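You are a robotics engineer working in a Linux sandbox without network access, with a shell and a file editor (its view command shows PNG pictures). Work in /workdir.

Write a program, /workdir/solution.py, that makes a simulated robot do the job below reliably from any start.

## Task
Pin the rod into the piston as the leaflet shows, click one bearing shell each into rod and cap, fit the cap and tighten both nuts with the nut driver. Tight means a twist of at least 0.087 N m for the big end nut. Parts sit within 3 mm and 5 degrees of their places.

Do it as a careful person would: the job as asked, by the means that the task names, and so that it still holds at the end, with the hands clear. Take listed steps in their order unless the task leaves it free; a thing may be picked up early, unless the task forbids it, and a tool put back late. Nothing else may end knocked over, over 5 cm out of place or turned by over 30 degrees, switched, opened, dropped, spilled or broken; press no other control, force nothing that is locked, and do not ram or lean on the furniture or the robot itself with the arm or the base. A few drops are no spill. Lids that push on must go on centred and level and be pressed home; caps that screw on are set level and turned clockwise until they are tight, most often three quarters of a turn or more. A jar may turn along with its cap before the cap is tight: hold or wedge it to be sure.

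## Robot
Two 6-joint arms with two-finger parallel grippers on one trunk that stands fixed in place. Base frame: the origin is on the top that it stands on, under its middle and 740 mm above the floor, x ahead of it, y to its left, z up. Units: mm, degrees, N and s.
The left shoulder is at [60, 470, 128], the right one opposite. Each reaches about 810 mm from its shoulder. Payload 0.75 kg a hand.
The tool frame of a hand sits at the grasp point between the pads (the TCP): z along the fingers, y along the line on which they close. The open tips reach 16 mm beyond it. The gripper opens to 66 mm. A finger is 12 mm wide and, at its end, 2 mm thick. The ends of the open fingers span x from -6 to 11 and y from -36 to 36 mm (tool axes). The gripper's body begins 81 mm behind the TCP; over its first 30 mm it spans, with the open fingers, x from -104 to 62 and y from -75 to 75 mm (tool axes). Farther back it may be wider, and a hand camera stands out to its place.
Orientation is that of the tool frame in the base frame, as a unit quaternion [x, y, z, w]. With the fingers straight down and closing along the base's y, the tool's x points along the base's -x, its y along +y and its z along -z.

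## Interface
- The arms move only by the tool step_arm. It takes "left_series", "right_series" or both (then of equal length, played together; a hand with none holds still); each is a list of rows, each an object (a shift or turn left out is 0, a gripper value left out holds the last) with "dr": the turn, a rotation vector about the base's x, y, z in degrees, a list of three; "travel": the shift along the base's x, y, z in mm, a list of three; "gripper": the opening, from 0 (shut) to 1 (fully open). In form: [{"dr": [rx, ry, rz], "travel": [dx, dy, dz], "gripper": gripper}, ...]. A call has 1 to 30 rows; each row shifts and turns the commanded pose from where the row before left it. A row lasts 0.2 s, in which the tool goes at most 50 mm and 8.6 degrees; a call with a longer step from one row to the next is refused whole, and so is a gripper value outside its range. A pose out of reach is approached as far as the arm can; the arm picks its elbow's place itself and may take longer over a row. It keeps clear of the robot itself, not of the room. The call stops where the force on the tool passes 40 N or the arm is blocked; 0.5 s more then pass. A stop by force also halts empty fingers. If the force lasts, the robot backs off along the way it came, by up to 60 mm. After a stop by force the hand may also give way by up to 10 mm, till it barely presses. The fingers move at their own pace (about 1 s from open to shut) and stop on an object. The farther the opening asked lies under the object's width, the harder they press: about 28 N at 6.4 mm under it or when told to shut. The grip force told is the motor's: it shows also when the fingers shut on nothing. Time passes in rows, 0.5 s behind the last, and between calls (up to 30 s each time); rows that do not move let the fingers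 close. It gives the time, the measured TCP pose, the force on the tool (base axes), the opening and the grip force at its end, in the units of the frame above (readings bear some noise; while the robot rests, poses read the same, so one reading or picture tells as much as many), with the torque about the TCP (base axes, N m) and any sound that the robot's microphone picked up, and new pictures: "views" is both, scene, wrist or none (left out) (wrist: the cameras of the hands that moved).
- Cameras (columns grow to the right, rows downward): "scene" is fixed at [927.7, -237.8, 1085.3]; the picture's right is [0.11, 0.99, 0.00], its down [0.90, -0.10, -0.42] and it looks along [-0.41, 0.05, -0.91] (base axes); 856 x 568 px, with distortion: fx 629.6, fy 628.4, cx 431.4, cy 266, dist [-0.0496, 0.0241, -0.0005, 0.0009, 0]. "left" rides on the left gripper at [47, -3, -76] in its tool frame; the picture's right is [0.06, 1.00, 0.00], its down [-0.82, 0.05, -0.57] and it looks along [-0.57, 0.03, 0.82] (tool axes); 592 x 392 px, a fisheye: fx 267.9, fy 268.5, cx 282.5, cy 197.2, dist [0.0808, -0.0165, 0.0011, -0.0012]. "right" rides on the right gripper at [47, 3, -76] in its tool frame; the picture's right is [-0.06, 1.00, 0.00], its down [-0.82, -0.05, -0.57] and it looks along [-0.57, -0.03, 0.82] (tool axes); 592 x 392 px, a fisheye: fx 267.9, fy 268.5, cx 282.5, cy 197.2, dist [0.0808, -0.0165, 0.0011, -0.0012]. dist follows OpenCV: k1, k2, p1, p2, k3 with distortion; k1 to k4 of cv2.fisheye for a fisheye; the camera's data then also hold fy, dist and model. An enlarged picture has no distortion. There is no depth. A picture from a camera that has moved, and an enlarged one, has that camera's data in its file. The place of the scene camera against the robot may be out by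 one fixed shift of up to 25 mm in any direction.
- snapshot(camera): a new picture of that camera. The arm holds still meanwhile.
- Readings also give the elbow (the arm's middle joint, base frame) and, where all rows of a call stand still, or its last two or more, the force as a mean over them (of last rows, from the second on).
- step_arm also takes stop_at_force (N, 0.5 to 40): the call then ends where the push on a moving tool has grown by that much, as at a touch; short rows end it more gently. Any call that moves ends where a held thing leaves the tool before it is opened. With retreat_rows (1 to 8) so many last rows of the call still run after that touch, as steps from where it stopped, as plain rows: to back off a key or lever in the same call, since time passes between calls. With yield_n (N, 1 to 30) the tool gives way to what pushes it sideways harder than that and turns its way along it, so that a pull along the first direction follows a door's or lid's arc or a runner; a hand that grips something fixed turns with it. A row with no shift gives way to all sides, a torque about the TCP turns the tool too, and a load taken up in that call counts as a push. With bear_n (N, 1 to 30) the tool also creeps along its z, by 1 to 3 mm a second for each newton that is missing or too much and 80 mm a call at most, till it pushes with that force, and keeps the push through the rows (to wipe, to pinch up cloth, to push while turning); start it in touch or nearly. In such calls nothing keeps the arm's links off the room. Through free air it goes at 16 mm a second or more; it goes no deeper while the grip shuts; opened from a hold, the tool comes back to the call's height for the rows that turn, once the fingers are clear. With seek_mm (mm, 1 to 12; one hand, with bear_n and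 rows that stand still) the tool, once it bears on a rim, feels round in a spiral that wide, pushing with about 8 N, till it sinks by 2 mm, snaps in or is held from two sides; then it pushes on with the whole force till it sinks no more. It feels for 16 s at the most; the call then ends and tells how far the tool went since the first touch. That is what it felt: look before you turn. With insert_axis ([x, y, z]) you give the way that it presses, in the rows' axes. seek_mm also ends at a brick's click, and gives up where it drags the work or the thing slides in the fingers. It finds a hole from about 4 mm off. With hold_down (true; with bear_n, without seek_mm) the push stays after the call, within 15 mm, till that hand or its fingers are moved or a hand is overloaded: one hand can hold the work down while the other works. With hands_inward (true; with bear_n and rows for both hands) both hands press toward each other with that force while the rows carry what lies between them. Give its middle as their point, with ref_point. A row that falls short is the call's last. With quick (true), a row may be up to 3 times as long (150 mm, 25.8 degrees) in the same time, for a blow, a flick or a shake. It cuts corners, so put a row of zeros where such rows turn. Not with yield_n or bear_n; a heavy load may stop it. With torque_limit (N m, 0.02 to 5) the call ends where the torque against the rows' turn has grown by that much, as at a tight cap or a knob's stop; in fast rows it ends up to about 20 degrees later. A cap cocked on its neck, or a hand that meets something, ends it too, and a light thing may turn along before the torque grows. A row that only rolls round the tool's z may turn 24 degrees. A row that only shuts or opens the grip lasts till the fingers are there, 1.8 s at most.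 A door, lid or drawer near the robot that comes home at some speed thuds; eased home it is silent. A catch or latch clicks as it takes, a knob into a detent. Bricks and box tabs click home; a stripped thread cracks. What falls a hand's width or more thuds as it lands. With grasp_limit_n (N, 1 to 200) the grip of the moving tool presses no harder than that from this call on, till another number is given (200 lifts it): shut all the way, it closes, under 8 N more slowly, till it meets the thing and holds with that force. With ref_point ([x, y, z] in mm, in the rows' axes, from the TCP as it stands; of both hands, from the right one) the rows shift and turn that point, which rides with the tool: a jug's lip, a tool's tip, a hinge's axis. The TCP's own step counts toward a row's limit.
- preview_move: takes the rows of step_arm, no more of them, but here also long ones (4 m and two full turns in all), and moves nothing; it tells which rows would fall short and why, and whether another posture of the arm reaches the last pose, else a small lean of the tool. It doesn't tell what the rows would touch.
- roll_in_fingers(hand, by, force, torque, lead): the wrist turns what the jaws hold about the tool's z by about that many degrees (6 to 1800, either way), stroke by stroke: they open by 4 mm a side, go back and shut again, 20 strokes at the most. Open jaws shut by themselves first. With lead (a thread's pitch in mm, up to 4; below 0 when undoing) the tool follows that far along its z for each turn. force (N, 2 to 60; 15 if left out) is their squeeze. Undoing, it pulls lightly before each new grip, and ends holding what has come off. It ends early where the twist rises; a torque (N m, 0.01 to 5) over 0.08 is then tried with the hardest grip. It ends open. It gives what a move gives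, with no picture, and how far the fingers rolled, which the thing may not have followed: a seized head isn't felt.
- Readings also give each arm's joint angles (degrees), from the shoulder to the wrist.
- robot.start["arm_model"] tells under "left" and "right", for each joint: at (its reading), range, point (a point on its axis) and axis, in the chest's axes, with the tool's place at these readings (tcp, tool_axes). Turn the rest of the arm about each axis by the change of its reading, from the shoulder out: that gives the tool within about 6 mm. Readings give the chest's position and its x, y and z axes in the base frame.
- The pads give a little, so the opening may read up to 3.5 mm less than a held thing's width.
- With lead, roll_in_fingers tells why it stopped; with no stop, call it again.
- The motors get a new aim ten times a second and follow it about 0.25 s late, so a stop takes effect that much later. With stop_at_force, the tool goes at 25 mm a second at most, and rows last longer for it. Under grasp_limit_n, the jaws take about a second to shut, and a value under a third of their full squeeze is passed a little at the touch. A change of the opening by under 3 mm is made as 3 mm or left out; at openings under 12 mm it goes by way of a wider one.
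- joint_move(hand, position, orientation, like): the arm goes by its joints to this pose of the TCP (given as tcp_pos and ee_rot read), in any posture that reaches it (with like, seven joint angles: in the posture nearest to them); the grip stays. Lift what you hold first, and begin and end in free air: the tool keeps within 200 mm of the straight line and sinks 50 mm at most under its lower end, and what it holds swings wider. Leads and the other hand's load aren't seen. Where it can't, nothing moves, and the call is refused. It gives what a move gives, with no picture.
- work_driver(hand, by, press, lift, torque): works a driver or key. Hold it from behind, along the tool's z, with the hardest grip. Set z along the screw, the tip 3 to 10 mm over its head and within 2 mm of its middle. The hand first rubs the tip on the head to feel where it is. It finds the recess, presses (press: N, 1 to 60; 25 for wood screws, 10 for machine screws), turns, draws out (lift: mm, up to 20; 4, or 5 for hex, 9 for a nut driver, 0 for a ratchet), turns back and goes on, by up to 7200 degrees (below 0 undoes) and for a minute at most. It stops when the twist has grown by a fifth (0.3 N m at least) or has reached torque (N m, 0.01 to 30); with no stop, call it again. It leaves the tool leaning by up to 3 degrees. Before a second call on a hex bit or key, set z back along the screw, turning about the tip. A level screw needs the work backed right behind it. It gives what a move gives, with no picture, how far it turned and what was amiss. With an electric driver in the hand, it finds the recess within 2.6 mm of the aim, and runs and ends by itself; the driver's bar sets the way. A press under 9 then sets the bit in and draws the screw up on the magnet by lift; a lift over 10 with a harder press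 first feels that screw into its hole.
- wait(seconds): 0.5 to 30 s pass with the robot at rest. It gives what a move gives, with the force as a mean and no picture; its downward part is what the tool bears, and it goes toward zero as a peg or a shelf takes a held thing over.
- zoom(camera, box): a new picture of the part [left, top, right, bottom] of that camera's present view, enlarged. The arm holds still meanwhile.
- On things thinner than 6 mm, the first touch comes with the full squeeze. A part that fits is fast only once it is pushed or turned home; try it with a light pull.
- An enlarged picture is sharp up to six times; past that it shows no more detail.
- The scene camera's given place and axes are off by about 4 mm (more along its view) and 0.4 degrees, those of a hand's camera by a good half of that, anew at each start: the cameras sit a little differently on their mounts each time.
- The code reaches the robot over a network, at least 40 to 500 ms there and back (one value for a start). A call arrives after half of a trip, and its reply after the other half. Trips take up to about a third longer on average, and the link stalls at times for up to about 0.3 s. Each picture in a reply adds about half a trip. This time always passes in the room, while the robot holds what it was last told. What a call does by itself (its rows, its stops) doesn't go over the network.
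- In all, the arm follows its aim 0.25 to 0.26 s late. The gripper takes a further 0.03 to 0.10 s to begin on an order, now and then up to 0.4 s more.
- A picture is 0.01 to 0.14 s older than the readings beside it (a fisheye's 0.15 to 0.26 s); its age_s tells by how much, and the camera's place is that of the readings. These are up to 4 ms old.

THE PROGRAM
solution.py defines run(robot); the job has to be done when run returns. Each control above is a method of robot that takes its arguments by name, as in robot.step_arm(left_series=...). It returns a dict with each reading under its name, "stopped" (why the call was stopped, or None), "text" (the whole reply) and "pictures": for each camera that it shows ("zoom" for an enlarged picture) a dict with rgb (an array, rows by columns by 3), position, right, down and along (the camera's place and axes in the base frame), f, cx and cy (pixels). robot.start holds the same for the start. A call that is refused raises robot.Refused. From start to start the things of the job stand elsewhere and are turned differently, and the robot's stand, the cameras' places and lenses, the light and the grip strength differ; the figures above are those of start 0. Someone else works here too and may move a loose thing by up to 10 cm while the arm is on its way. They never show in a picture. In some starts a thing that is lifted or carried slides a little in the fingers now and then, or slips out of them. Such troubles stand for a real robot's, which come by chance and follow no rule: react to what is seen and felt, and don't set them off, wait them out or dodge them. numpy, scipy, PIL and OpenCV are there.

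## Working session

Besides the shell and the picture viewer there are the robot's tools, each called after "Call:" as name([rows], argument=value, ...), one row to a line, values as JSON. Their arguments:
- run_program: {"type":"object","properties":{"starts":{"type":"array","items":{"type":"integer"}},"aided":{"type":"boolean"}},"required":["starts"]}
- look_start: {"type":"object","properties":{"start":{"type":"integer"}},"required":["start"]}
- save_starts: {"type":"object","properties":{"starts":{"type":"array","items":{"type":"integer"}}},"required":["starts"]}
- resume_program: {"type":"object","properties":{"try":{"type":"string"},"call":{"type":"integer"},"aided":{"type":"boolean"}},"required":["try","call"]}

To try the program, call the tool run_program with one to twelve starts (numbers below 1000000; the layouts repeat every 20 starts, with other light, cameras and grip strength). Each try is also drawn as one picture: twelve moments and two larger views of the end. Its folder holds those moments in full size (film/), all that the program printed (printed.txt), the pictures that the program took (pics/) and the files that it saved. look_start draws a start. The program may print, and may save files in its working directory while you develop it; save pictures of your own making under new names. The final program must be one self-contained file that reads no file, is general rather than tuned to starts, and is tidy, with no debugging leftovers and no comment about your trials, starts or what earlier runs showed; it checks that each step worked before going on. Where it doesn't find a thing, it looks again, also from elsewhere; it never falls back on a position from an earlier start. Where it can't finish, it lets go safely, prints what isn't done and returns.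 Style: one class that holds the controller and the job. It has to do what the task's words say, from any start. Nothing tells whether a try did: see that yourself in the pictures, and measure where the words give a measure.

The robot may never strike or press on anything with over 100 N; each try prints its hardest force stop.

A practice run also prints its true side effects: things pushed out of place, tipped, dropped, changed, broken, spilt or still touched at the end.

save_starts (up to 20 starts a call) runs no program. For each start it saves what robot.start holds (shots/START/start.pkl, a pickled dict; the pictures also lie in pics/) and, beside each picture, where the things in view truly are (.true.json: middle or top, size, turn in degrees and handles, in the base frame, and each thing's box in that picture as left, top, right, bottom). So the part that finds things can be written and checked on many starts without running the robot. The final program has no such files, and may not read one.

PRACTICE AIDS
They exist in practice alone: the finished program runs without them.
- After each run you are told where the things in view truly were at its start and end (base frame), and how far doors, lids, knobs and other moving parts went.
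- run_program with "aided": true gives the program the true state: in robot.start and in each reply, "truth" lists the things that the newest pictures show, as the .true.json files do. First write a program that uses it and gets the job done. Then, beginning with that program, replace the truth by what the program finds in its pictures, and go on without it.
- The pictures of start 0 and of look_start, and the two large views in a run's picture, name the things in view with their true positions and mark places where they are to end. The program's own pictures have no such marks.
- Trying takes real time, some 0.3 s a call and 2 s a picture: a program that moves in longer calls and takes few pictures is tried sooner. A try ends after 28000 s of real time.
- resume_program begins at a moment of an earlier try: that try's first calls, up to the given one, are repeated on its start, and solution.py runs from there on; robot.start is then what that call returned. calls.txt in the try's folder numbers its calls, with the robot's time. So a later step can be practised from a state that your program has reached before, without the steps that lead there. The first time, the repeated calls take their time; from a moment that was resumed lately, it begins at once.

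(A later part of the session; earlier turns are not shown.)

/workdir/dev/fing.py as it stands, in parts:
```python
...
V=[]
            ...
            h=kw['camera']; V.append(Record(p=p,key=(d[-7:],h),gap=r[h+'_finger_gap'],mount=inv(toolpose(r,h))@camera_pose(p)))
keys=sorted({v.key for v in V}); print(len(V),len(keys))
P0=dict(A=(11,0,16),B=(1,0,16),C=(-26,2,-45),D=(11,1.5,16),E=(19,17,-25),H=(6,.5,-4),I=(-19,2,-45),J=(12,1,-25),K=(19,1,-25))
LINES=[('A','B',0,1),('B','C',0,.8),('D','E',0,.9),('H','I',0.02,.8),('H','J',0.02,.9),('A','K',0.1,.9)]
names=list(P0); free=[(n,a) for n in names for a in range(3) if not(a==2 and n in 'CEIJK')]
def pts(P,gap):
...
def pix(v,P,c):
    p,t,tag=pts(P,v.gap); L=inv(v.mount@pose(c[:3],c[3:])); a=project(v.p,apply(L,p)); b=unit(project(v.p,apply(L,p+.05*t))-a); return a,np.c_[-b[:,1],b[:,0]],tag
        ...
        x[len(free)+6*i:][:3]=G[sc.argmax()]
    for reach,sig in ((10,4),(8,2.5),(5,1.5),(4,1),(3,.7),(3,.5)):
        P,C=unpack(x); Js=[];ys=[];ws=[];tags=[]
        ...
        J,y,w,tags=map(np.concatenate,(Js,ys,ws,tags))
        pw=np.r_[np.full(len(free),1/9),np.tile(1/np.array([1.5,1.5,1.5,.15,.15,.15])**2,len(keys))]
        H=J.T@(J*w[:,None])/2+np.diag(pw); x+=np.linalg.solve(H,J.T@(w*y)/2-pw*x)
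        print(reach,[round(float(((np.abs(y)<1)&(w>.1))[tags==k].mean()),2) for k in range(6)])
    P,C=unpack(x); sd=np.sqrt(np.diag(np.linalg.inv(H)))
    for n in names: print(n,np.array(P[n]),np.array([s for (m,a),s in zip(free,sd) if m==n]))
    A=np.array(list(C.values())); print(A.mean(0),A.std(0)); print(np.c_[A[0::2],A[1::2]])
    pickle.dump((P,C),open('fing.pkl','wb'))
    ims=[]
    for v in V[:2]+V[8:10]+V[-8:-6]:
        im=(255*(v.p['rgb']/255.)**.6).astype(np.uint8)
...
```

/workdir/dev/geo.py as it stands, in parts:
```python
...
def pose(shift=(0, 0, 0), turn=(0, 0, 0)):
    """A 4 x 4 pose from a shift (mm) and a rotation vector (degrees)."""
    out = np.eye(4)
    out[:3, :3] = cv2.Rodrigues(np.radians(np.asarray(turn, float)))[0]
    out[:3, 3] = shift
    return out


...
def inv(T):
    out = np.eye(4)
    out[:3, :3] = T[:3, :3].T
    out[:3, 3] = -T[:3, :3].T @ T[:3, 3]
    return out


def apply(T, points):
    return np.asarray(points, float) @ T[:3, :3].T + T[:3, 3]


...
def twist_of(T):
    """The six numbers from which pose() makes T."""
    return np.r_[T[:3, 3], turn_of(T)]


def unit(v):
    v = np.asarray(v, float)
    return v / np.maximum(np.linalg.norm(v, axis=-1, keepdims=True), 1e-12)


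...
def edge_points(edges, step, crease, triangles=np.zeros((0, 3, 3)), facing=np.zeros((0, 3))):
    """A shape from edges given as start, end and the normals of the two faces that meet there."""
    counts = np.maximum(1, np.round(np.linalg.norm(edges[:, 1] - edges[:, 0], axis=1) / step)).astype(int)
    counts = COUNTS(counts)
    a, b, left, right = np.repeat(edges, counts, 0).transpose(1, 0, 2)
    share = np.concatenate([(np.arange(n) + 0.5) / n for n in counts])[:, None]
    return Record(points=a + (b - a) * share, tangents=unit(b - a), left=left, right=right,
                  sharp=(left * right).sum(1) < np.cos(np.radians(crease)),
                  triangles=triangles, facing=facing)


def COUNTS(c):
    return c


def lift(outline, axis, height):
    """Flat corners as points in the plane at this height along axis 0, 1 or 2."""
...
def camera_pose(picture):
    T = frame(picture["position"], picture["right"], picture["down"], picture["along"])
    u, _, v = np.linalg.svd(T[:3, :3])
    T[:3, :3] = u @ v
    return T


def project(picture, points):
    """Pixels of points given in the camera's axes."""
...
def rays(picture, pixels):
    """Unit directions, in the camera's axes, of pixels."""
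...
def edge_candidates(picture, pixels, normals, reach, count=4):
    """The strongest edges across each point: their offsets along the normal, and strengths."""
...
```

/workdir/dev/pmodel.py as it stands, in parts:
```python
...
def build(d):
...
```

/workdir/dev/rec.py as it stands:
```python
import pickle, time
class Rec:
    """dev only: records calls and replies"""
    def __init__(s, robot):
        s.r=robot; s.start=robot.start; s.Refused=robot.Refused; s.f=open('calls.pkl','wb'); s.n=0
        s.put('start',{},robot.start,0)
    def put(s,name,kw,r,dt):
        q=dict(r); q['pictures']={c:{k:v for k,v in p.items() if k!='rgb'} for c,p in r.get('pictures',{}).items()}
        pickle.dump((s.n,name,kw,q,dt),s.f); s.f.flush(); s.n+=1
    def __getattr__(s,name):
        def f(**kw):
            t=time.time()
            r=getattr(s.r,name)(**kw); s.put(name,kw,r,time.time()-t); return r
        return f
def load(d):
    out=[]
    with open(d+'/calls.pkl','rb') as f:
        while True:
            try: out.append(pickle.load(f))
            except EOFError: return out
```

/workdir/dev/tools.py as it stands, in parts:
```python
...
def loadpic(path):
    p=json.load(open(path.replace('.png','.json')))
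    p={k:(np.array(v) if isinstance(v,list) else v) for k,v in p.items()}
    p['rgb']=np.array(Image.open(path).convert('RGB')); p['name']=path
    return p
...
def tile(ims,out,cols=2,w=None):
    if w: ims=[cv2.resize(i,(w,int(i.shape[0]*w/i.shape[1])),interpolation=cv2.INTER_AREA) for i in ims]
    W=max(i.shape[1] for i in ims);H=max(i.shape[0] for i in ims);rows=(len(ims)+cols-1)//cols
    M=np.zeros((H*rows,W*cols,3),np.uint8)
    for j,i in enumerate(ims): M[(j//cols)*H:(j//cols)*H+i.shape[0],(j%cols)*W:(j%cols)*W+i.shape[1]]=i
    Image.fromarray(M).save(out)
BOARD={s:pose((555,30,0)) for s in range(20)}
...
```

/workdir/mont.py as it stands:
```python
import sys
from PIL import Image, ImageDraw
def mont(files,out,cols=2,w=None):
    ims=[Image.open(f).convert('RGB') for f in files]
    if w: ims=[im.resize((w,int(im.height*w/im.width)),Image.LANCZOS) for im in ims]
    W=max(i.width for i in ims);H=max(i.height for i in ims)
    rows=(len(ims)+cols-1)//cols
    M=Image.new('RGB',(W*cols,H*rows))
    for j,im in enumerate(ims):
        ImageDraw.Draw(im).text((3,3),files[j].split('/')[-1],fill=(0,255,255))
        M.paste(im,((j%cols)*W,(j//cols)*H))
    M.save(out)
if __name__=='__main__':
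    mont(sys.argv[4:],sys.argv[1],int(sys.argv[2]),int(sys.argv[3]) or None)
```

View /workdir/pics/m.png

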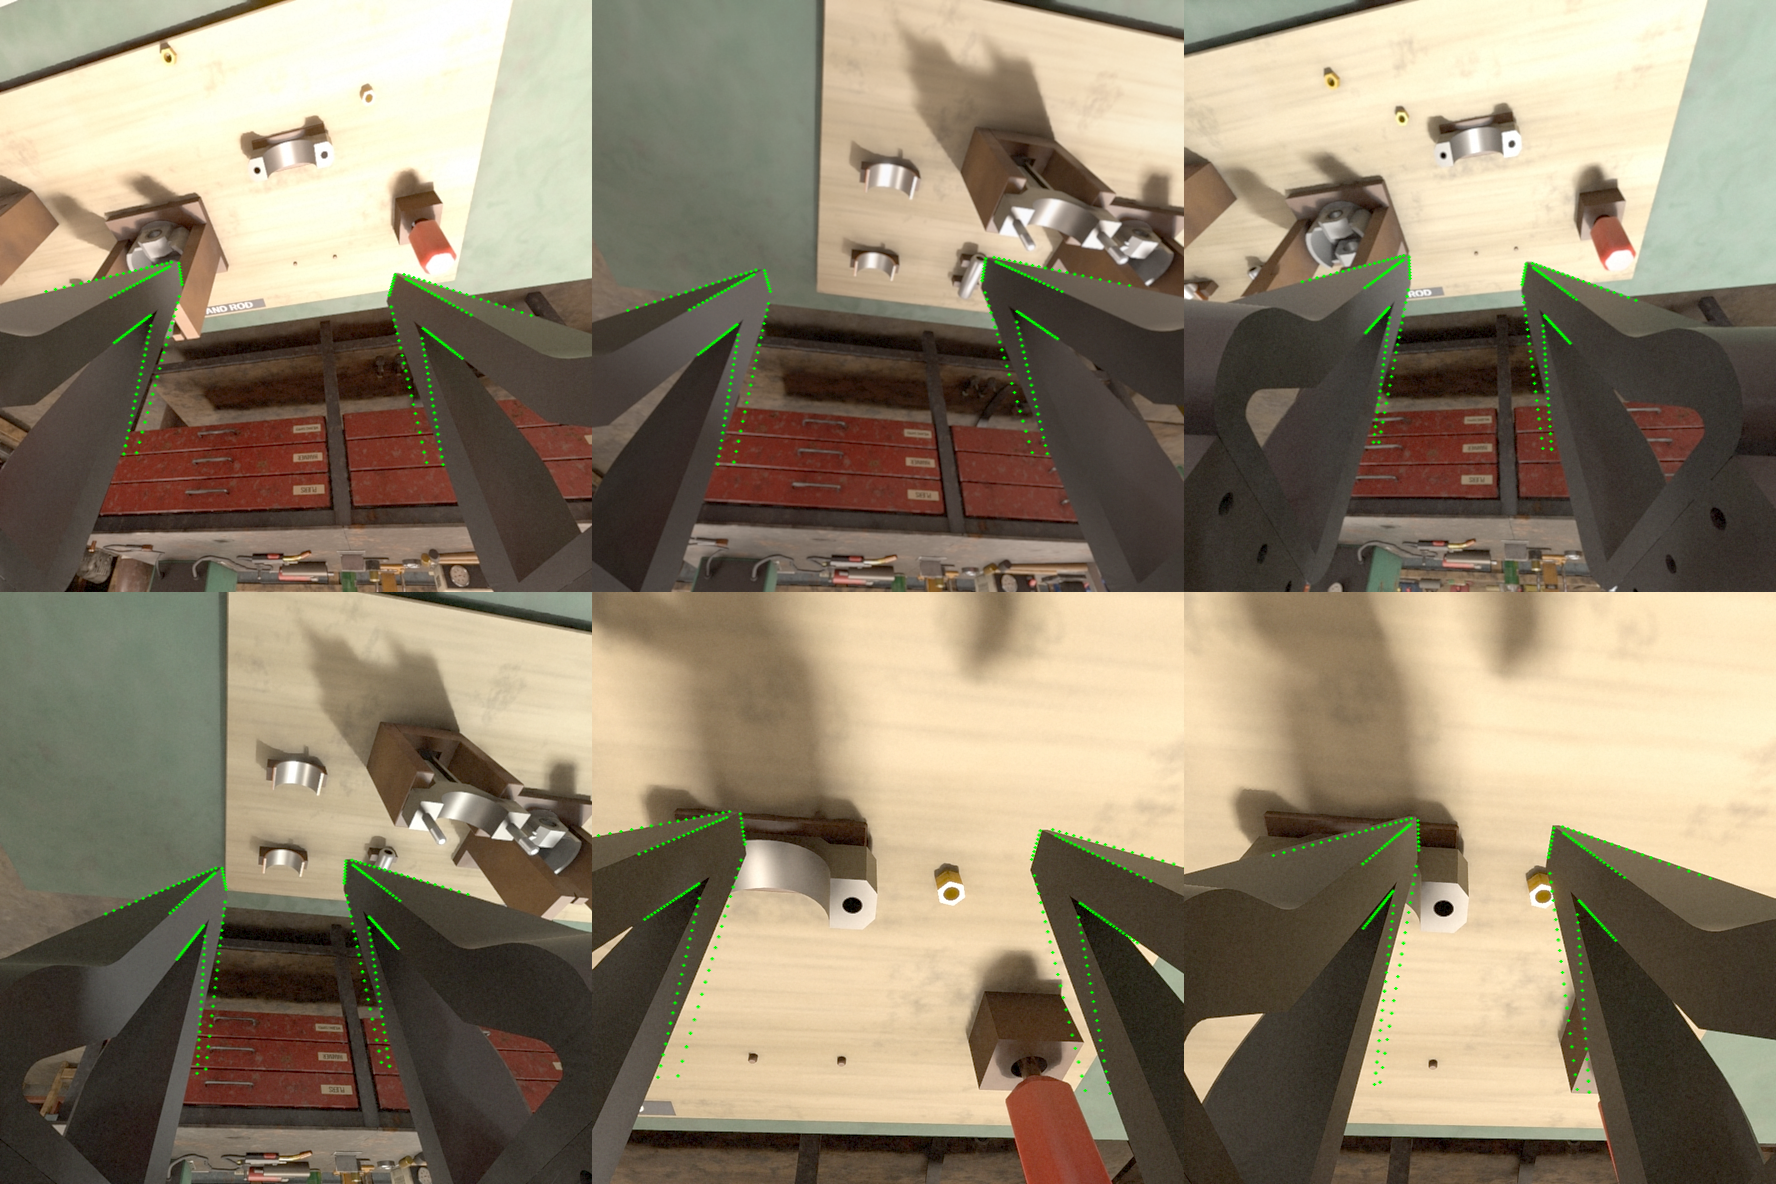

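```bash
cd /workdir/dev; python - <<'E'
s=open('fing.py').read()
s=s.replace("P0=dict(A=(11,0,16),B=(1,0,16),C=(-26,2,-45),D=(11,1.5,16),E=(19,17,-25),H=(6,.5,-4),I=(-19,2,-45),J=(12,1,-25),K=(19,1,-25))","P0=dict(A=(8.5,0,16.4),B=(.3,0,16.4),C=(-26,7,-45),D=(8.5,.5,16.4),E=(17,19.5,-25),H=(2.6,2.2,-4),I=(-16,7,-45),J=(6.7,4.5,-25),K=(16.2,4.7,-25))")
s=s.replace("not(a==2 and n in 'CEIJK')","not(a==2 and n in 'CDEIJK')").replace("((10,4),(8,2.5),(5,1.5),(4,1),(3,.7),(3,.5))","((14,6),(10,4),(8,2.5),(5,1.5),(4,1),(3,.7),(3,.5),(3,.5))")
s=s.replace("H=J.T@(J*w[:,None])/2+np.diag(pw); x+=np.linalg.solve(H,J.T@(w*y)/2-pw*x)","H=J.T@(J*w[:,None])/2+np.diag(pw); x+=np.linalg.solve(H+np.eye(len(x))*1,J.T@(w*y)/2-pw*x)")
s=s.replace("; print(np.c_[A[0::2],A[1::2]])","").replace("V[:2]+V[8:10]+V[-8:-6]","V[2:3]+V[-8:-6]")
open('fing.py','w').write(s)
E
python fing.py
```

```text
68 22
14 [0.39, 0.44, 0.6, 0.51, 0.71, 0.69]
10 [0.87, 0.9, 0.78, 0.88, 0.92, 0.91]
8 [0.92, 0.91, 0.78, 0.9, 0.92, 0.95]
5 [0.92, 0.91, 0.79, 0.89, 0.92, 0.94]
4 [0.9, 0.91, 0.78, 0.88, 0.91, 0.94]
3 [0.88, 0.9, 0.78, 0.86, 0.89, 0.93]
3 [0.79, 0.79, 0.63, 0.76, 0.82, 0.83]
3 [0.78, 0.78, 0.62, 0.74, 0.8, 0.82]
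A [ 8.01  0.18 17.03] [0.35 0.1  0.49]
B [-1.82 -0.11 16.27] [0.35 0.08 0.44]
C [-23.86   6.03 -45.  ] [0.48 0.15]
D [ 8.99 -1.24 16.4 ] [0.34 0.4 ]
E [ 16.42  20.34 -25.  ] [0.37 0.65]
H [ 1.76  1.93 -0.99] [0.33 0.07 0.38]
I [-13.91   6.18 -45.  ] [0.43 0.15]
J [  6.17   4.61 -25.  ] [0.34 0.15]
K [ 15.81   5.   -25.  ] [0.33 0.18]
[-0.33  0.02 -0.13  0.    0.01 -0.02] [1.34 1.58 2.47 0.04 0.08 0.13]
```

View /workdir/pics/m.png

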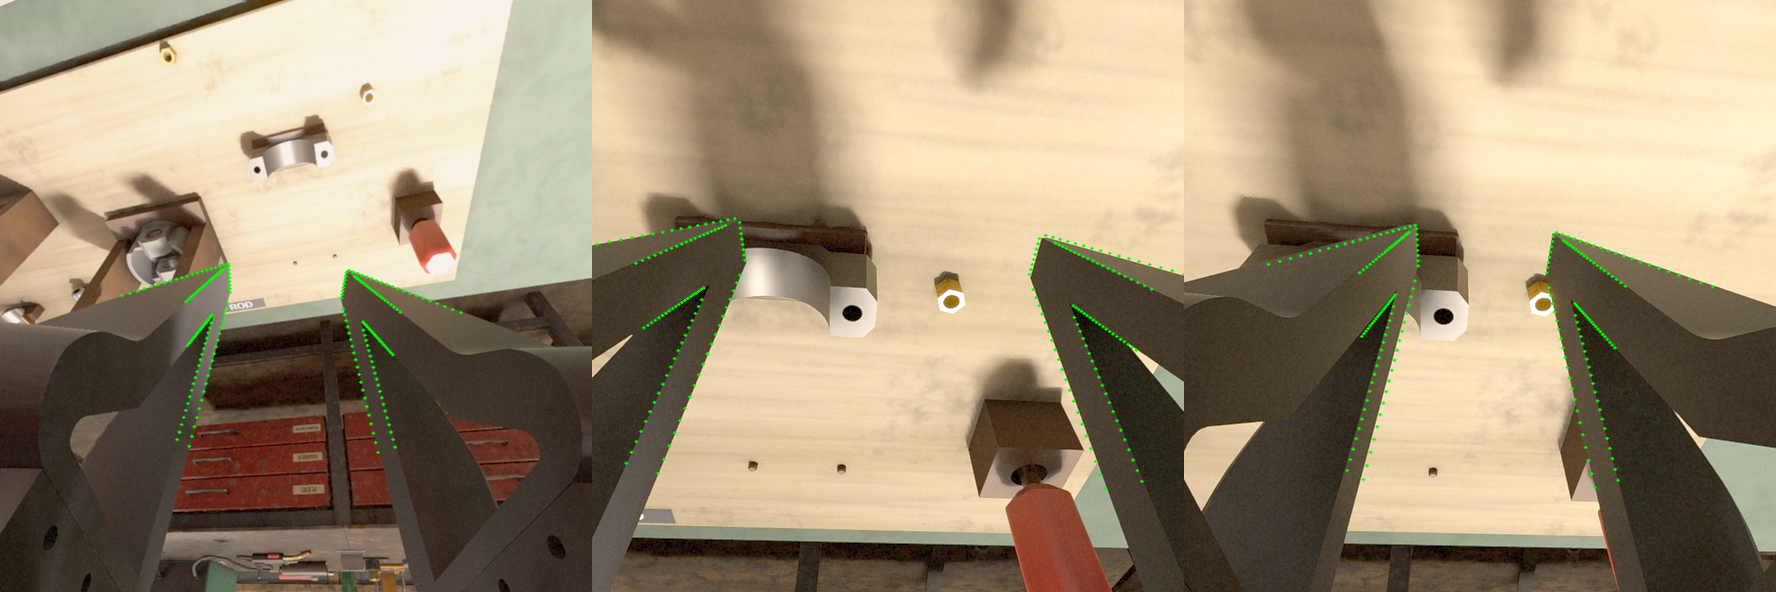

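```bash
cd /workdir/dev; sed -i 's/x+=np.linalg.solve(H+np.eye(len(x))\*1,J.T@(w\*y)\/2-pw\*x)/dx=np.linalg.solve(H+np.eye(len(x))*1,J.T@(w*y)\/2-pw*x); x=x+dx; print(np.abs(dx).max(),np.abs(dx).argmax(),len(free),np.sqrt((w*y*y).sum()\/w.sum()),np.sqrt((w*(y-J@dx)**2).sum()\/w.sum()),np.sqrt(((J@dx)**2).mean()))/' fing.py; python fing.py | head -17; python -c "
import cv2,numpy as np
print(cv2.Rodrigues(np.radians([0.0,0.0,0.0005]))[0], cv2.Rodrigues(np.radians([0.0,0.0,0.02]))[0])"
```

```text
68 22
2.459953405625669 6 21 1.1997821748833575 0.7277630597667137 0.9807980403139831
14 [0.39, 0.44, 0.6, 0.51, 0.71, 0.69]
0.5729493365335744 14 21 0.6176404065433175 0.6008845910115465 0.12905721182344992
10 [0.87, 0.9, 0.78, 0.88, 0.92, 0.91]
0.24356268816295143 95 21 0.5384482510959082 0.5382808843335505 0.03285963806843737
8 [0.92, 0.91, 0.78, 0.9, 0.92, 0.95]
0.20714723759918888 95 21 0.4645922644497333 0.4664893808010676 0.03753474200461607
5 [0.92, 0.91, 0.79, 0.89, 0.92, 0.94]
0.17444756034207198 94 21 0.3936456056078967 0.39706154409064925 0.055876708970451036
4 [0.9, 0.91, 0.78, 0.88, 0.91, 0.94]
0.19309623254843547 93 21 0.3251033658505367 0.3292021254377924 0.06848469113499626
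3 [0.88, 0.9, 0.78, 0.86, 0.89, 0.93]
0.22702552843111767 35 21 0.26178146880691555 0.2672253758457783 0.0677030706982998
3 [0.79, 0.79, 0.63, 0.76, 0.82, 0.83]
0.21858739964752624 35 21 0.2588945903971977 0.2608534171986631 0.05685274224830961
3 [0.78, 0.78, 0.62, 0.74, 0.8, 0.82]
[[ 1.00000000e+00 -8.72664626e-06  0.00000000e+00]
 [ 8.72664626e-06  1.00000000e+00  0.00000000e+00]
 [ 0.00000000e+00  0.00000000e+00  1.00000000e+00]] [[ 9.99999939e-01 -3.49065843e-04  0.00000000e+00]
 [ 3.49065843e-04  9.99999939e-01  0.00000000e+00]
 [ 0.00000000e+00  0.00000000e+00  1.00000000e+00]]
```

```bash
cd /workdir/dev; sed -i 's/; print(np.abs(dx).max().*$//; s/\.15,\.15,\.15\]/1,1,1]/; s/(w>.1))\[tags/(w>.02))[tags/' fing.py; cat >> fing.py <<'E'
    print(np.c_[A[0::2],A[1::2]])
    for v in V[:6]+V[-8:]:
        if v.gap<20: continue
        a,n,tag=pix(v,P,C[v.key]); o,st=edge_candidates(v.p,a,n,4); o=o[:,0]; h=len(o)//2
        print(v.key,v.gap,np.array([np.median(o[:h][tag[:h]==k]) for k in range(6)]),np.array([np.median(o[h:][tag[h:]==k]) for k in range(6)]))
E
python fing.py
```

```text
68 22
14 [0.4, 0.44, 0.6, 0.52, 0.71, 0.7]
10 [0.88, 0.91, 0.78, 0.91, 0.94, 0.93]
8 [0.93, 0.92, 0.78, 0.92, 0.94, 0.95]
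5 [0.93, 0.93, 0.78, 0.92, 0.94, 0.95]
4 [0.93, 0.93, 0.78, 0.92, 0.94, 0.95]
3 [0.93, 0.93, 0.77, 0.91, 0.93, 0.94]
3 [0.91, 0.92, 0.77, 0.9, 0.91, 0.93]
3 [0.91, 0.91, 0.76, 0.9, 0.91, 0.93]
A [ 8.1   0.16 16.92] [0.46 0.1  0.5 ]
B [-1.66 -0.17 16.04] [0.46 0.08 0.46]
C [-24.    6.1 -45. ] [0.46 0.15]
D [ 9.06 -1.26 16.4 ] [0.47 0.38]
E [ 16.63  19.81 -25.  ] [0.4  0.62]
H [ 1.8   1.94 -0.95] [0.41 0.07 0.4 ]
I [-13.97   6.24 -45.  ] [0.41 0.13]
J [  6.     4.84 -25.  ] [0.38 0.15]
K [ 15.75   5.16 -25.  ] [0.38 0.18]
[-0.34 -0.   -0.13  0.02  0.01 -0.03] [1.4  1.57 2.49 0.23 0.4  0.22]
[[-2.38  0.11 -1.33  0.02  0.63  0.26 -1.19 -0.16  1.68  0.15  0.42 -0.18]
 [-2.9   1.79 -2.47 -0.37  0.7  -0.31 -0.7  -3.09  3.16 -0.09 -0.43  0.06]
 [-0.21  0.63 -1.61  0.09 -0.04 -0.11  1.76 -0.   -0.58  0.01 -0.24  0.11]
 [ 3.83  1.34  0.54  0.29  0.46 -0.38 -0.01  0.27 -0.42 -0.15 -0.18  0.28]
 [-0.5  -2.65 -3.22  0.28 -0.21  0.11  0.11 -1.64 -5.35  0.13  0.19 -0.29]
 [ 1.18 -0.85  0.9   0.11 -0.23 -0.07 -0.64 -0.74 -1.16  0.01 -0.46  0.29]
 [-0.32  2.82  4.16  0.59 -0.76  0.2  -0.12 -1.88  2.71  0.09  0.44 -0.3 ]
 [-0.61 -1.17  1.76  0.21 -0.43  0.05 -1.5   0.45 -3.98 -0.08  0.37 -0.34]
 [ 0.4  -2.18 -2.75 -0.39 -0.48  0.26 -0.31  1.72  0.54 -0.36  0.26  0.03]
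 [ 0.04  1.63  0.1  -0.23  0.05 -0.14 -0.59  0.62  2.17  0.11 -0.18  0.19]
 [-2.47  1.65 -1.37  0.12  0.35 -0.08 -0.41  1.33  3.63 -0.15  0.05 -0.22]]
('_start0', 'left') 66.0 [-0.14 -0.35 -0.05  0.22  0.31  0.07] [ 0.02  0.1   0.1   0.11 -0.11  0.1 ]
('_start0', 'right') 66.0 [ 0.41  0.19 -1.05  0.3  -0.43 -0.16] [ 0.52  1.01  0.09  1.05 -0.05  0.09]
('_start0', 'left') 36.0 [-0.06 -0.31  0.86  0.07 -0.28 -0.  ] [-0.22 -0.26 -0.33 -0.07  0.05  0.41]
('_start0', 'right') 36.0 [-2.07 -0.16  0.43  0.18 -0.21  0.27] [-0.1  -0.16 -1.25  0.12 -0.67 -0.69]
('_start8', 'left') 66.0 [-1.   -0.85  0.26 -2.11 -0.39  0.23] [-0.63 -0.19  2.76 -0.09  0.84  1.52]
('_start8', 'left') 29.9 [0.41 1.68 2.97 0.25 0.93 1.45] [ 1.24  0.09 -0.1   0.06 -0.24  0.07]
('start14', 'left') 66.0 [-0.15  0.07 -0.2  -0.17  0.04  0.12] [-0.06 -0.85  0.58 -0.12 -0.01  0.14]
('start14', 'left') 30.0 [-1.31  0.22  1.91 -0.37  0.1   0.1 ] [ 0.25 -0.88 -0.96  0.11  0.05  0.39]
```

```bash
cd /workdir/dev; python - <<'E'
s=open('fing.py').read()
s=s.replace("keys=sorted(","MOUNT=dict(left=pose((47.1,-2.8,-75.5),(-28.07,-26.4,83.6)),right=pose((46.94,2.83,-76.07),(-26.84,-28.52,90.2)))\nfor h in MOUNT: E=np.array([twist_of(inv(MOUNT[h])@v.mount) for v in V if v.key[1]==h]); print(h,E.mean(0),E.std(0))\nfor v in V: v.mount=MOUNT[v.key[1]]\nkeys=sorted(")
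s=s.replace("1.5,1.5,1.5,1,1,1]","1.8,1.8,1.8,.3,.3,.3]")
open('fing.py','w').write(s)
E
python fing.py | tail -36; python - <<'E'
from tools import *
import json
p=json.load(open('/workdir/runs/009_start0/pics/004_zoom.json')); print(p)
st=pickle.load(open('/workdir/shots/0/start.pkl','rb')); print({k:v for k,v in st['pictures']['left'].items() if k!='rgb'})
E
```

```text
10 [0.96, 0.97, 0.92, 0.95, 0.98, 0.98]
8 [0.96, 0.98, 0.92, 0.96, 0.98, 0.99]
5 [0.96, 0.98, 0.93, 0.96, 0.98, 0.99]
4 [0.96, 0.97, 0.93, 0.96, 0.98, 0.99]
3 [0.96, 0.97, 0.93, 0.95, 0.98, 0.99]
3 [0.96, 0.97, 0.92, 0.93, 0.97, 0.98]
3 [0.96, 0.97, 0.93, 0.93, 0.97, 0.98]
A [ 8.23  0.05 16.43] [0.39 0.09 0.48]
B [-1.6  -0.19 15.83] [0.4  0.07 0.46]
C [-23.64   5.95 -45.  ] [0.5  0.14]
D [ 9.02 -1.32 16.4 ] [0.39 0.35]
E [ 16.62  19.65 -25.  ] [0.4  0.54]
H [ 2.    1.81 -1.37] [0.38 0.06 0.41]
I [-13.63   6.1  -45.  ] [0.45 0.12]
J [  6.46   4.25 -25.  ] [0.39 0.13]
K [ 16.1    4.53 -25.  ] [0.38 0.15]
[-0.35  0.04 -0.16  0.    0.01  0.  ] [1.21 1.62 2.56 0.11 0.11 0.15]
[[-2.42 -0.08 -1.75  0.04  0.22  0.32 -0.6  -0.15  1.65 -0.03 -0.01 -0.08]
 [-0.94  2.48 -2.54 -0.15  0.05 -0.01 -1.11 -2.78  3.   -0.07 -0.22  0.19]
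 [ 0.32  0.66 -1.45 -0.03  0.06 -0.05  1.18  0.16 -0.53  0.05 -0.02  0.13]
 [ 3.6   1.63  0.84  0.15  0.2  -0.31  0.02  0.35 -0.85 -0.09 -0.12  0.28]
 [-1.32 -3.32 -3.46  0.04  0.04  0.03  0.19 -1.68 -5.44  0.02  0.03 -0.15]
 [ 1.02 -1.02  1.34  0.07  0.11 -0.2  -1.42 -0.45 -0.85  0.05 -0.07  0.06]
 [-1.74  2.19  3.65  0.26 -0.08 -0.06 -0.   -1.83  3.31  0.01  0.11 -0.07]
 [-0.94 -1.48  1.75  0.17 -0.18  0.07 -0.81  0.32 -4.28 -0.05 -0.08 -0.21]
 [-0.51 -1.61 -2.7  -0.14  0.08  0.08  0.16  1.67  0.3  -0.25  0.2   0.  ]
 [ 0.04  1.79 -0.38 -0.01 -0.05 -0.12 -0.73  0.66  2.48  0.01  0.02  0.1 ]
 [-1.23  1.7  -1.4   0.1  -0.02  0.09 -0.4   1.73  3.8  -0.14 -0.   -0.09]]
('_start0', 'left') 66.0 [-0.3  -0.72  0.11  0.05  0.1   0.06] [ 0.03  0.07  0.08  0.01 -0.1   0.15]
('_start0', 'right') 66.0 [-0.13  0.03 -0.1   0.09 -0.23  0.16] [ 0.07  0.41  0.19  0.42 -0.29 -0.05]
('_start0', 'left') 36.0 [ 0.16 -0.26  0.88 -0.12 -0.16  0.17] [-0.02 -0.13 -0.09 -0.13  0.01  0.47]
('_start0', 'right') 36.0 [-1.8  -0.05  0.11  0.17 -0.48 -0.07] [-0.05  0.1  -0.12  0.21 -0.25 -0.14]
('_start8', 'left') 66.0 [-0.09 -0.09 -0.43 -0.51  0.05  0.11] [ 0.09 -0.56  0.5  -0.03 -0.04  0.14]
('_start8', 'left') 29.9 [-0.06  0.45  0.5   0.07  0.22  0.21] [-0.07 -0.9   0.09 -0.28  0.01  0.63]
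('start14', 'left') 66.0 [-0.11  0.08 -0.07 -0.35 -0.07  0.14] [ 0.16 -0.84  0.17 -0.04 -0.04  0.11]
('start14', 'left') 30.0 [-0.32  0.48  1.11 -0.06 -0.    0.01] [ 0.1  -0.82 -0.08 -0.13  0.39  0.87]
{'position': [374.8, 207.9, 360.1], 'right': [0.1225, 0.9922, -0.0222], 'down': [0.6461, -0.0627, 0.7607], 'along': [0.7534, -0.1075, -0.6487], 'f': 326.0, 'cx': 279.8, 'cy': 335.2, 'age_s': 0.186}
{'position': array([258.9, 172.7, 314.1]), 'right': array([-0.0548,  0.9985,  0.0088]), 'down': array([0.8236, 0.0402, 0.5658]), 'along': array([ 0.5646,  0.0382, -0.8245]), 'f': 267.9, 'cx': 282.5, 'cy': 197.2, 'fy': 268.5, 'dist': array([ 0.0808, -0.0165,  0.0011, -0.0012]), 'model': 'fisheye', 'age_s': 0.183}
```

```bash
mkdir -p /workdir/src; cd /workdir/src
python - <<'E'
s=open('/workdir/dev/geo.py').read()
s=s.replace("    counts = COUNTS(counts)\n","").replace("def COUNTS(c):\n    return c\n\n\n","")
open('a_geometry.py','w').write(s)
E
python - <<'E'
import pickle
D=pickle.load(open('/workdir/dev/fit2.pkl','rb'))[0]
print(' '.join(f'{k}={v:.2f}' for k,v in D.items()))
E
cd /workdir; python - <<'E'
import json
for x in json.load(open('shots/0/pics/000_scene.true.json'))['things']: print({k:v for k,v in x.items() if k!='box'})
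E
```

```text
top=15.00 bx=46.01 by=56.02 bz=28.96 px=22.00 py0=40.21 pz=161.05 pyt=43.96 pzc=153.04 lx0=11.18 ly0=31.98 lz0=132.98 lxt=14.97 lzc=152.94 boardx0=-170.00 boardx1=130.00 boardy=340.00 bev=1.52 stx=20.76 sty0=27.12 sty1=39.66 stz=128.81 stb=42.66 spx=10.42 spy=15.78 rz=151.64 rw=39.02 rt=10.03 rh=21.71 ry1=26.33 ry2=12.06 rz2=40.09 rR=23.47 sy=31.00 sr=2.98 sh=30.00 sc=-0.06 sth=14.00 kt=7.03 kw0=12.04 kw1=8.11 kz1=106.87 er=15.52 ez=120.33 et=10.08 cz=48.00 cw=39.03 ct=10.02 cc=4.10 cb=24.06 cy1=21.64 cy2=17.54 cback=28.98 cR=23.48 chr=3.46 plx=15.80 ply=34.92 plz=17.89 hb=20.01 hz=44.93 hr=8.65 dz0=54.06 dz1=113.06 daf=13.84 dc=4.56 dtop=10.96 dsr=4.00 pr=9.03 pl=28.02 pc=2.25 pcr=7.59 pb=5.43 pinz=34.54 vx0=11.97 vx1=20.03 vy=16.40 vy1=8.30 vz=30.91 vz0=22.96 sR=23.29 sri=22.08 sw=10.33 shz=46.53 wx=6.01 wy=29.29 wy1=21.15 wz=36.95 wz0=17.37 ox0=10.77 ox1=29.04 oy=16.09 oyt=8.02 oz=62.07 oz1=55.04 oz0=30.04 obr=10.16 obi=9.12 obz=45.97 oR=36.05 ori=31.75 otop=67.04 oskx=23.05 pegx=60.00 pegy0=160.00 pegy1=191.00 labx0=100.00 labx1=120.00 laby=80.00
{'name': 'forged piston rod', 'centre': [485.0, -130.0, 100.0], 'size': [78.0, 20.0, 166.0], 'yaw': 90.0, 'tilt': 0, 'foot_top_z': [16.0, 183.0]}
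{'name': 'wrist pin', 'centre': [615.0, -120.0, 35.0], 'size': [18.0, 18.0, 56.0], 'yaw': 90.0, 'tilt': 90, 'foot_top_z': [26.0, 44.0]}
{'name': 'big end cap', 'centre': [485.0, 190.0, 34.0], 'size': [78.0, 20.0, 29.0], 'yaw': 90.0, 'tilt': 0, 'foot_top_z': [19.0, 48.0]}
{'name': 'bearing shell', 'centre': [615.0, -240.0, 35.0], 'size': [47.0, 21.0, 23.0], 'yaw': 90.0, 'tilt': 0, 'foot_top_z': [23.0, 47.0]}
{'name': 'bearing shell', 'centre': [515.0, -240.0, 35.0], 'size': [47.0, 21.0, 23.0], 'yaw': 90.0, 'tilt': 0, 'foot_top_z': [23.0, 47.0]}
{'name': 'big end nut', 'centre': [395.0, 108.0, 20.0], 'size': [10.0, 12.0, 9.0], 'yaw': 117.0, 'tilt': 0, 'foot_top_z': [15.0, 24.0]}
{'name': 'big end nut', 'centre': [457.0, 264.0, 20.0], 'size': [10.0, 12.0, 9.0], 'yaw': -54.0, 'tilt': 0, 'foot_top_z': [15.0, 24.0]}
{'name': 'mailer leaflet', 'centre': [233.0, -860.0, 173.0], 'size': [420.0, 193.0, 265.0], 'yaw': 90.0, 'tilt': 0, 'foot_top_z': [40.0, 305.0]}
{'name': 'piston leaflet', 'centre': [243.0, -34.0, 133.0], 'size': [420.0, 193.0, 265.0], 'yaw': 90.0, 'tilt': 0, 'foot_top_z': [0.0, 265.0]}
{'name': 'stubby nut driver', 'centre': [575.0, 310.0, 64.0], 'size': [28.0, 32.0, 98.0], 'yaw': 90.0, 'tilt': 0, 'foot_top_z': [15.0, 113.0]}
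{'name': 'piston parts board', 'centre': [535.0, 30.0, 81.0], 'size': [680.0, 300.0, 161.0], 'yaw': 90.0, 'tilt': 0, 'foot_top_z': [0.0, 161.0]}
{'name': 'slipper piston', 'centre': [555.0, 30.0, 41.0], 'size': [72.0, 71.0, 52.0], 'yaw': 90.0, 'tilt': 0, 'foot_top_z': [15.0, 67.0]}
{'name': 'cylinder head leaflet', 'centre': [27.0, -860.0, 173.0], 'size': [420.0, 193.0, 265.0], 'yaw': 90.0, 'tilt': 0, 'foot_top_z': [40.0, 305.0]}
```

```bash
cd /workdir; ls runs/003_start6/pics/*zoom.png | wc -l; python mont.py pics/m.png 3 640 runs/003_start6/pics/00[1-2]_zoom.png runs/003_start6/pics/01[01]_zoom.png runs/003_start14/pics/01[01]_zoom.png
```

```text
11
```

View /workdir/pics/m.png

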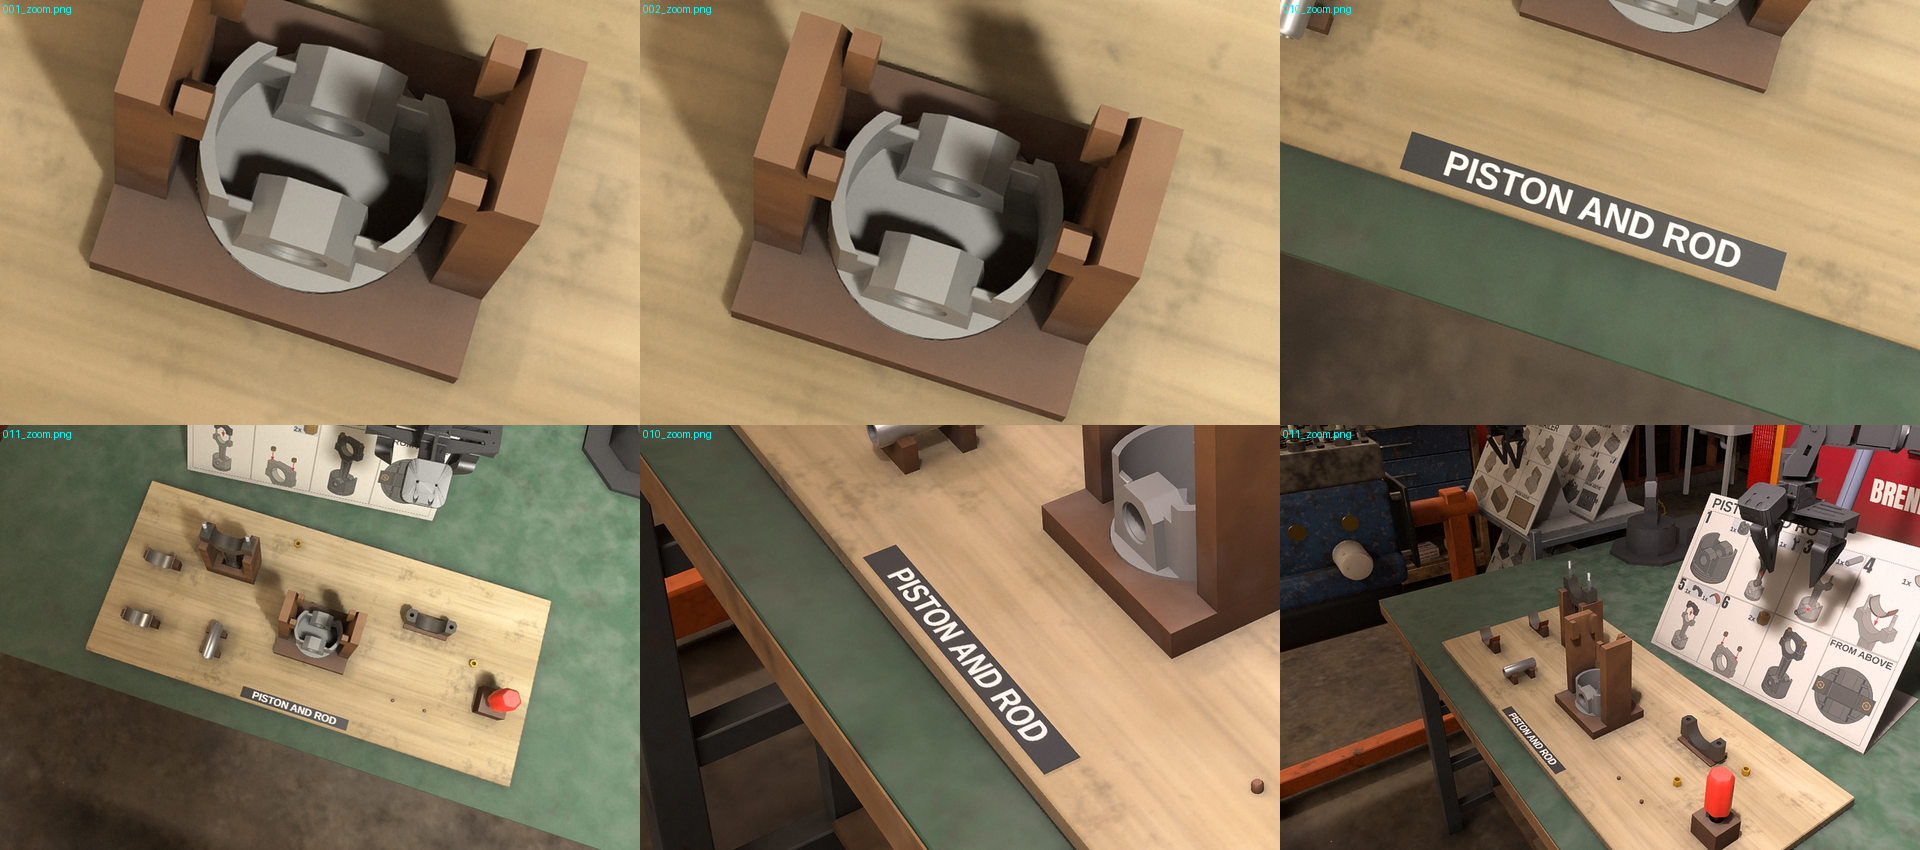

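```bash
cd /workdir/dev; python - <<'E'
from tools import *
np.set_printoptions(precision=1,suppress=True)
cams=pickle.load(open('fit2.pkl','rb'))[1]
def back(f,s,us,z):
    p=loadpic(f); C=cams[s]; d=rays(p,np.array(us,float))@C[:3,:3].T; return C[:3,3]+d*((z-C[2,3])/d[:,2:])
k=856/640
print(back('/workdir/runs/003_start6/pics/010_zoom.png',6,np.array([(132,131),(121,168),(497,290),(506,253)])*k,15.2))
print(back('/workdir/runs/003_start14/pics/010_zoom.png',14,np.array([(895-640,545-425),(863-640,557-425),(1045-640,773-425),(1080-640,757-425),(1257-640,790-425)])*k,15.2))
print(back('/workdir/runs/003_start6/pics/011_zoom.png',6,np.array([(392,700-425),(424,710-425)])*k,17))
# leaflet: start 2, corners in 001_zoom
from scipy.optimize import least_squares
p=loadpic('/workdir/runs/002_start2/pics/001_zoom.png')
px=np.array([(101,18),(796,184),(613,561),(26,412)],float)
obj=np.array([(-95,-210,265),(-95,210,265),(96,210,1),(96,-210,1)],float)
C=BOARD[2]@cams[2]
o=least_squares(lambda x:(project(p,apply(inv(C)@pose((x[0],x[1],0),(0,0,x[2])),obj))-px).ravel(),[230,0,0]); print(o.x,o.fun)
L=inv(pose((o.x[0],o.x[1],0),(0,0,o.x[2])))@C; n=unit(np.array([264,0,191.]))
def face(us):
    d=rays(p,np.array(us,float))@L[:3,:3].T; return L[:3,3]+d*(((obj[0]-L[:3,3])@n)/(d@n))[:,None]
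print(face([(106,69),(759,226),(605,551),(39,408),(69,255),(71,251),(261,107),(265,108),(425,146),(429,147),(591,186),(595,187)]))
E
```

```text
[[108.5 -84.9  15.2]
 [125.1 -84.4  15.2]
 [124.9  85.5  15.2]
 [108.8  84.8  15.2]]
[[108.9 -85.   15.2]
 [125.1 -85.3  15.2]
 [124.6  84.2  15.2]
 [108.6  84.5  15.2]
 [ 60.4 140.4  15.2]]
[[ 59.5 139.   17. ]
 [ 59.2 189.4  17. ]]
[228.6 -28.6  -2.6] [  8.7 -26.2   5.1 -28.1  -7.9  30.1  -8.3  29.6]
[[ -67.3 -202.6  226.7]
 [ -67.2  204.2  226.6]
 [  77.7  198.7   26.2]
 [  77.8 -200.2   26.1]
 [   8.1 -201.5  122.5]
 [   6.3 -200.8  125.1]
 [ -67.  -104.2  226.3]
 [ -67.  -101.7  226.3]
 [ -67.2   -1.5  226.5]
 [ -67.1    1.   226.5]
 [ -67.1  101.4  226.5]
 [ -67.1  103.9  226.4]]
```

```bash
cd /workdir/dev; python - <<'E'
from tools import *
np.set_printoptions(precision=1,suppress=True)
cams=pickle.load(open('fit2.pkl','rb'))[1]
from scipy.optimize import least_squares
p=loadpic('/workdir/runs/002_start2/pics/001_zoom.png')
px=np.array([(101,18),(796,184),(613,561),(26,412)],float)
C=BOARD[2]@cams[2]
O=lambda x:np.array([(x[3],-210,x[4]),(x[3],210,x[4]),(96,210,1),(96,-210,1)],float)
o=least_squares(lambda x:(project(p,apply(inv(C)@pose((x[0],x[1],0),(0,0,x[2])),O(x)))-px).ravel(),[230,0,0,-90,265]); print(o.x,o.fun); obj=O(o.x)
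L=inv(pose((o.x[0],o.x[1],0),(0,0,o.x[2])))@C; n=unit(np.cross(obj[1]-obj[0],obj[3]-obj[0]))
def face(us):
    d=rays(p,np.array(us,float))@L[:3,:3].T; return L[:3,3]+d*(((obj[0]-L[:3,3])@n)/(d@n))[:,None]
print(face([(106,69),(759,226),(605,551),(39,408),(69,255),(71,251),(261,107),(265,108),(425,146),(429,147),(591,186),(595,187)]))
ims=[]
for s in (8,14,18,1):
    p=loadpic(f'/workdir/shots/{s}/pics/000_scene.png'); t=[x for x in json.load(open(f'/workdir/shots/{s}/pics/000_scene.true.json'))['things'] if x['name']=='piston leaflet'][0]
    C=BOARD[s]@cams[s] if s in cams else camera_pose(p); T=pose((*t['centre'][:2],0),(0,0,t['yaw']-90)); im=p['rgb'].copy()
    for u in project(p,apply(inv(C)@T,np.r_[obj,[(-96,210,0)]])): cv2.circle(im,tuple(int(v) for v in u),3,(0,255,0),-1)
    ims.append(im)
tile(ims,'/workdir/pics/m.png',2)
E
```

```text
[205.5 -27.5  -2.6 -52.5 265.8] [ 0.8  0.5  0.3 -0.2 -1.5 -0.6  0.2  0.4]
[[ -37.1 -201.6  238.3]
 [ -36.9  201.   238.1]
 [  92.8  203.1    6.7]
 [  92.8 -201.7    6.7]
 [  29.6 -201.8  119.5]
 [  27.9 -201.   122.4]
 [ -36.8 -104.2  237.9]
 [ -36.8 -101.7  237.8]
 [ -36.9   -2.5  238.1]
 [ -36.9   -0.1  238. ]
 [ -36.8   99.3  238. ]
 [ -36.8  101.7  237.9]]
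```

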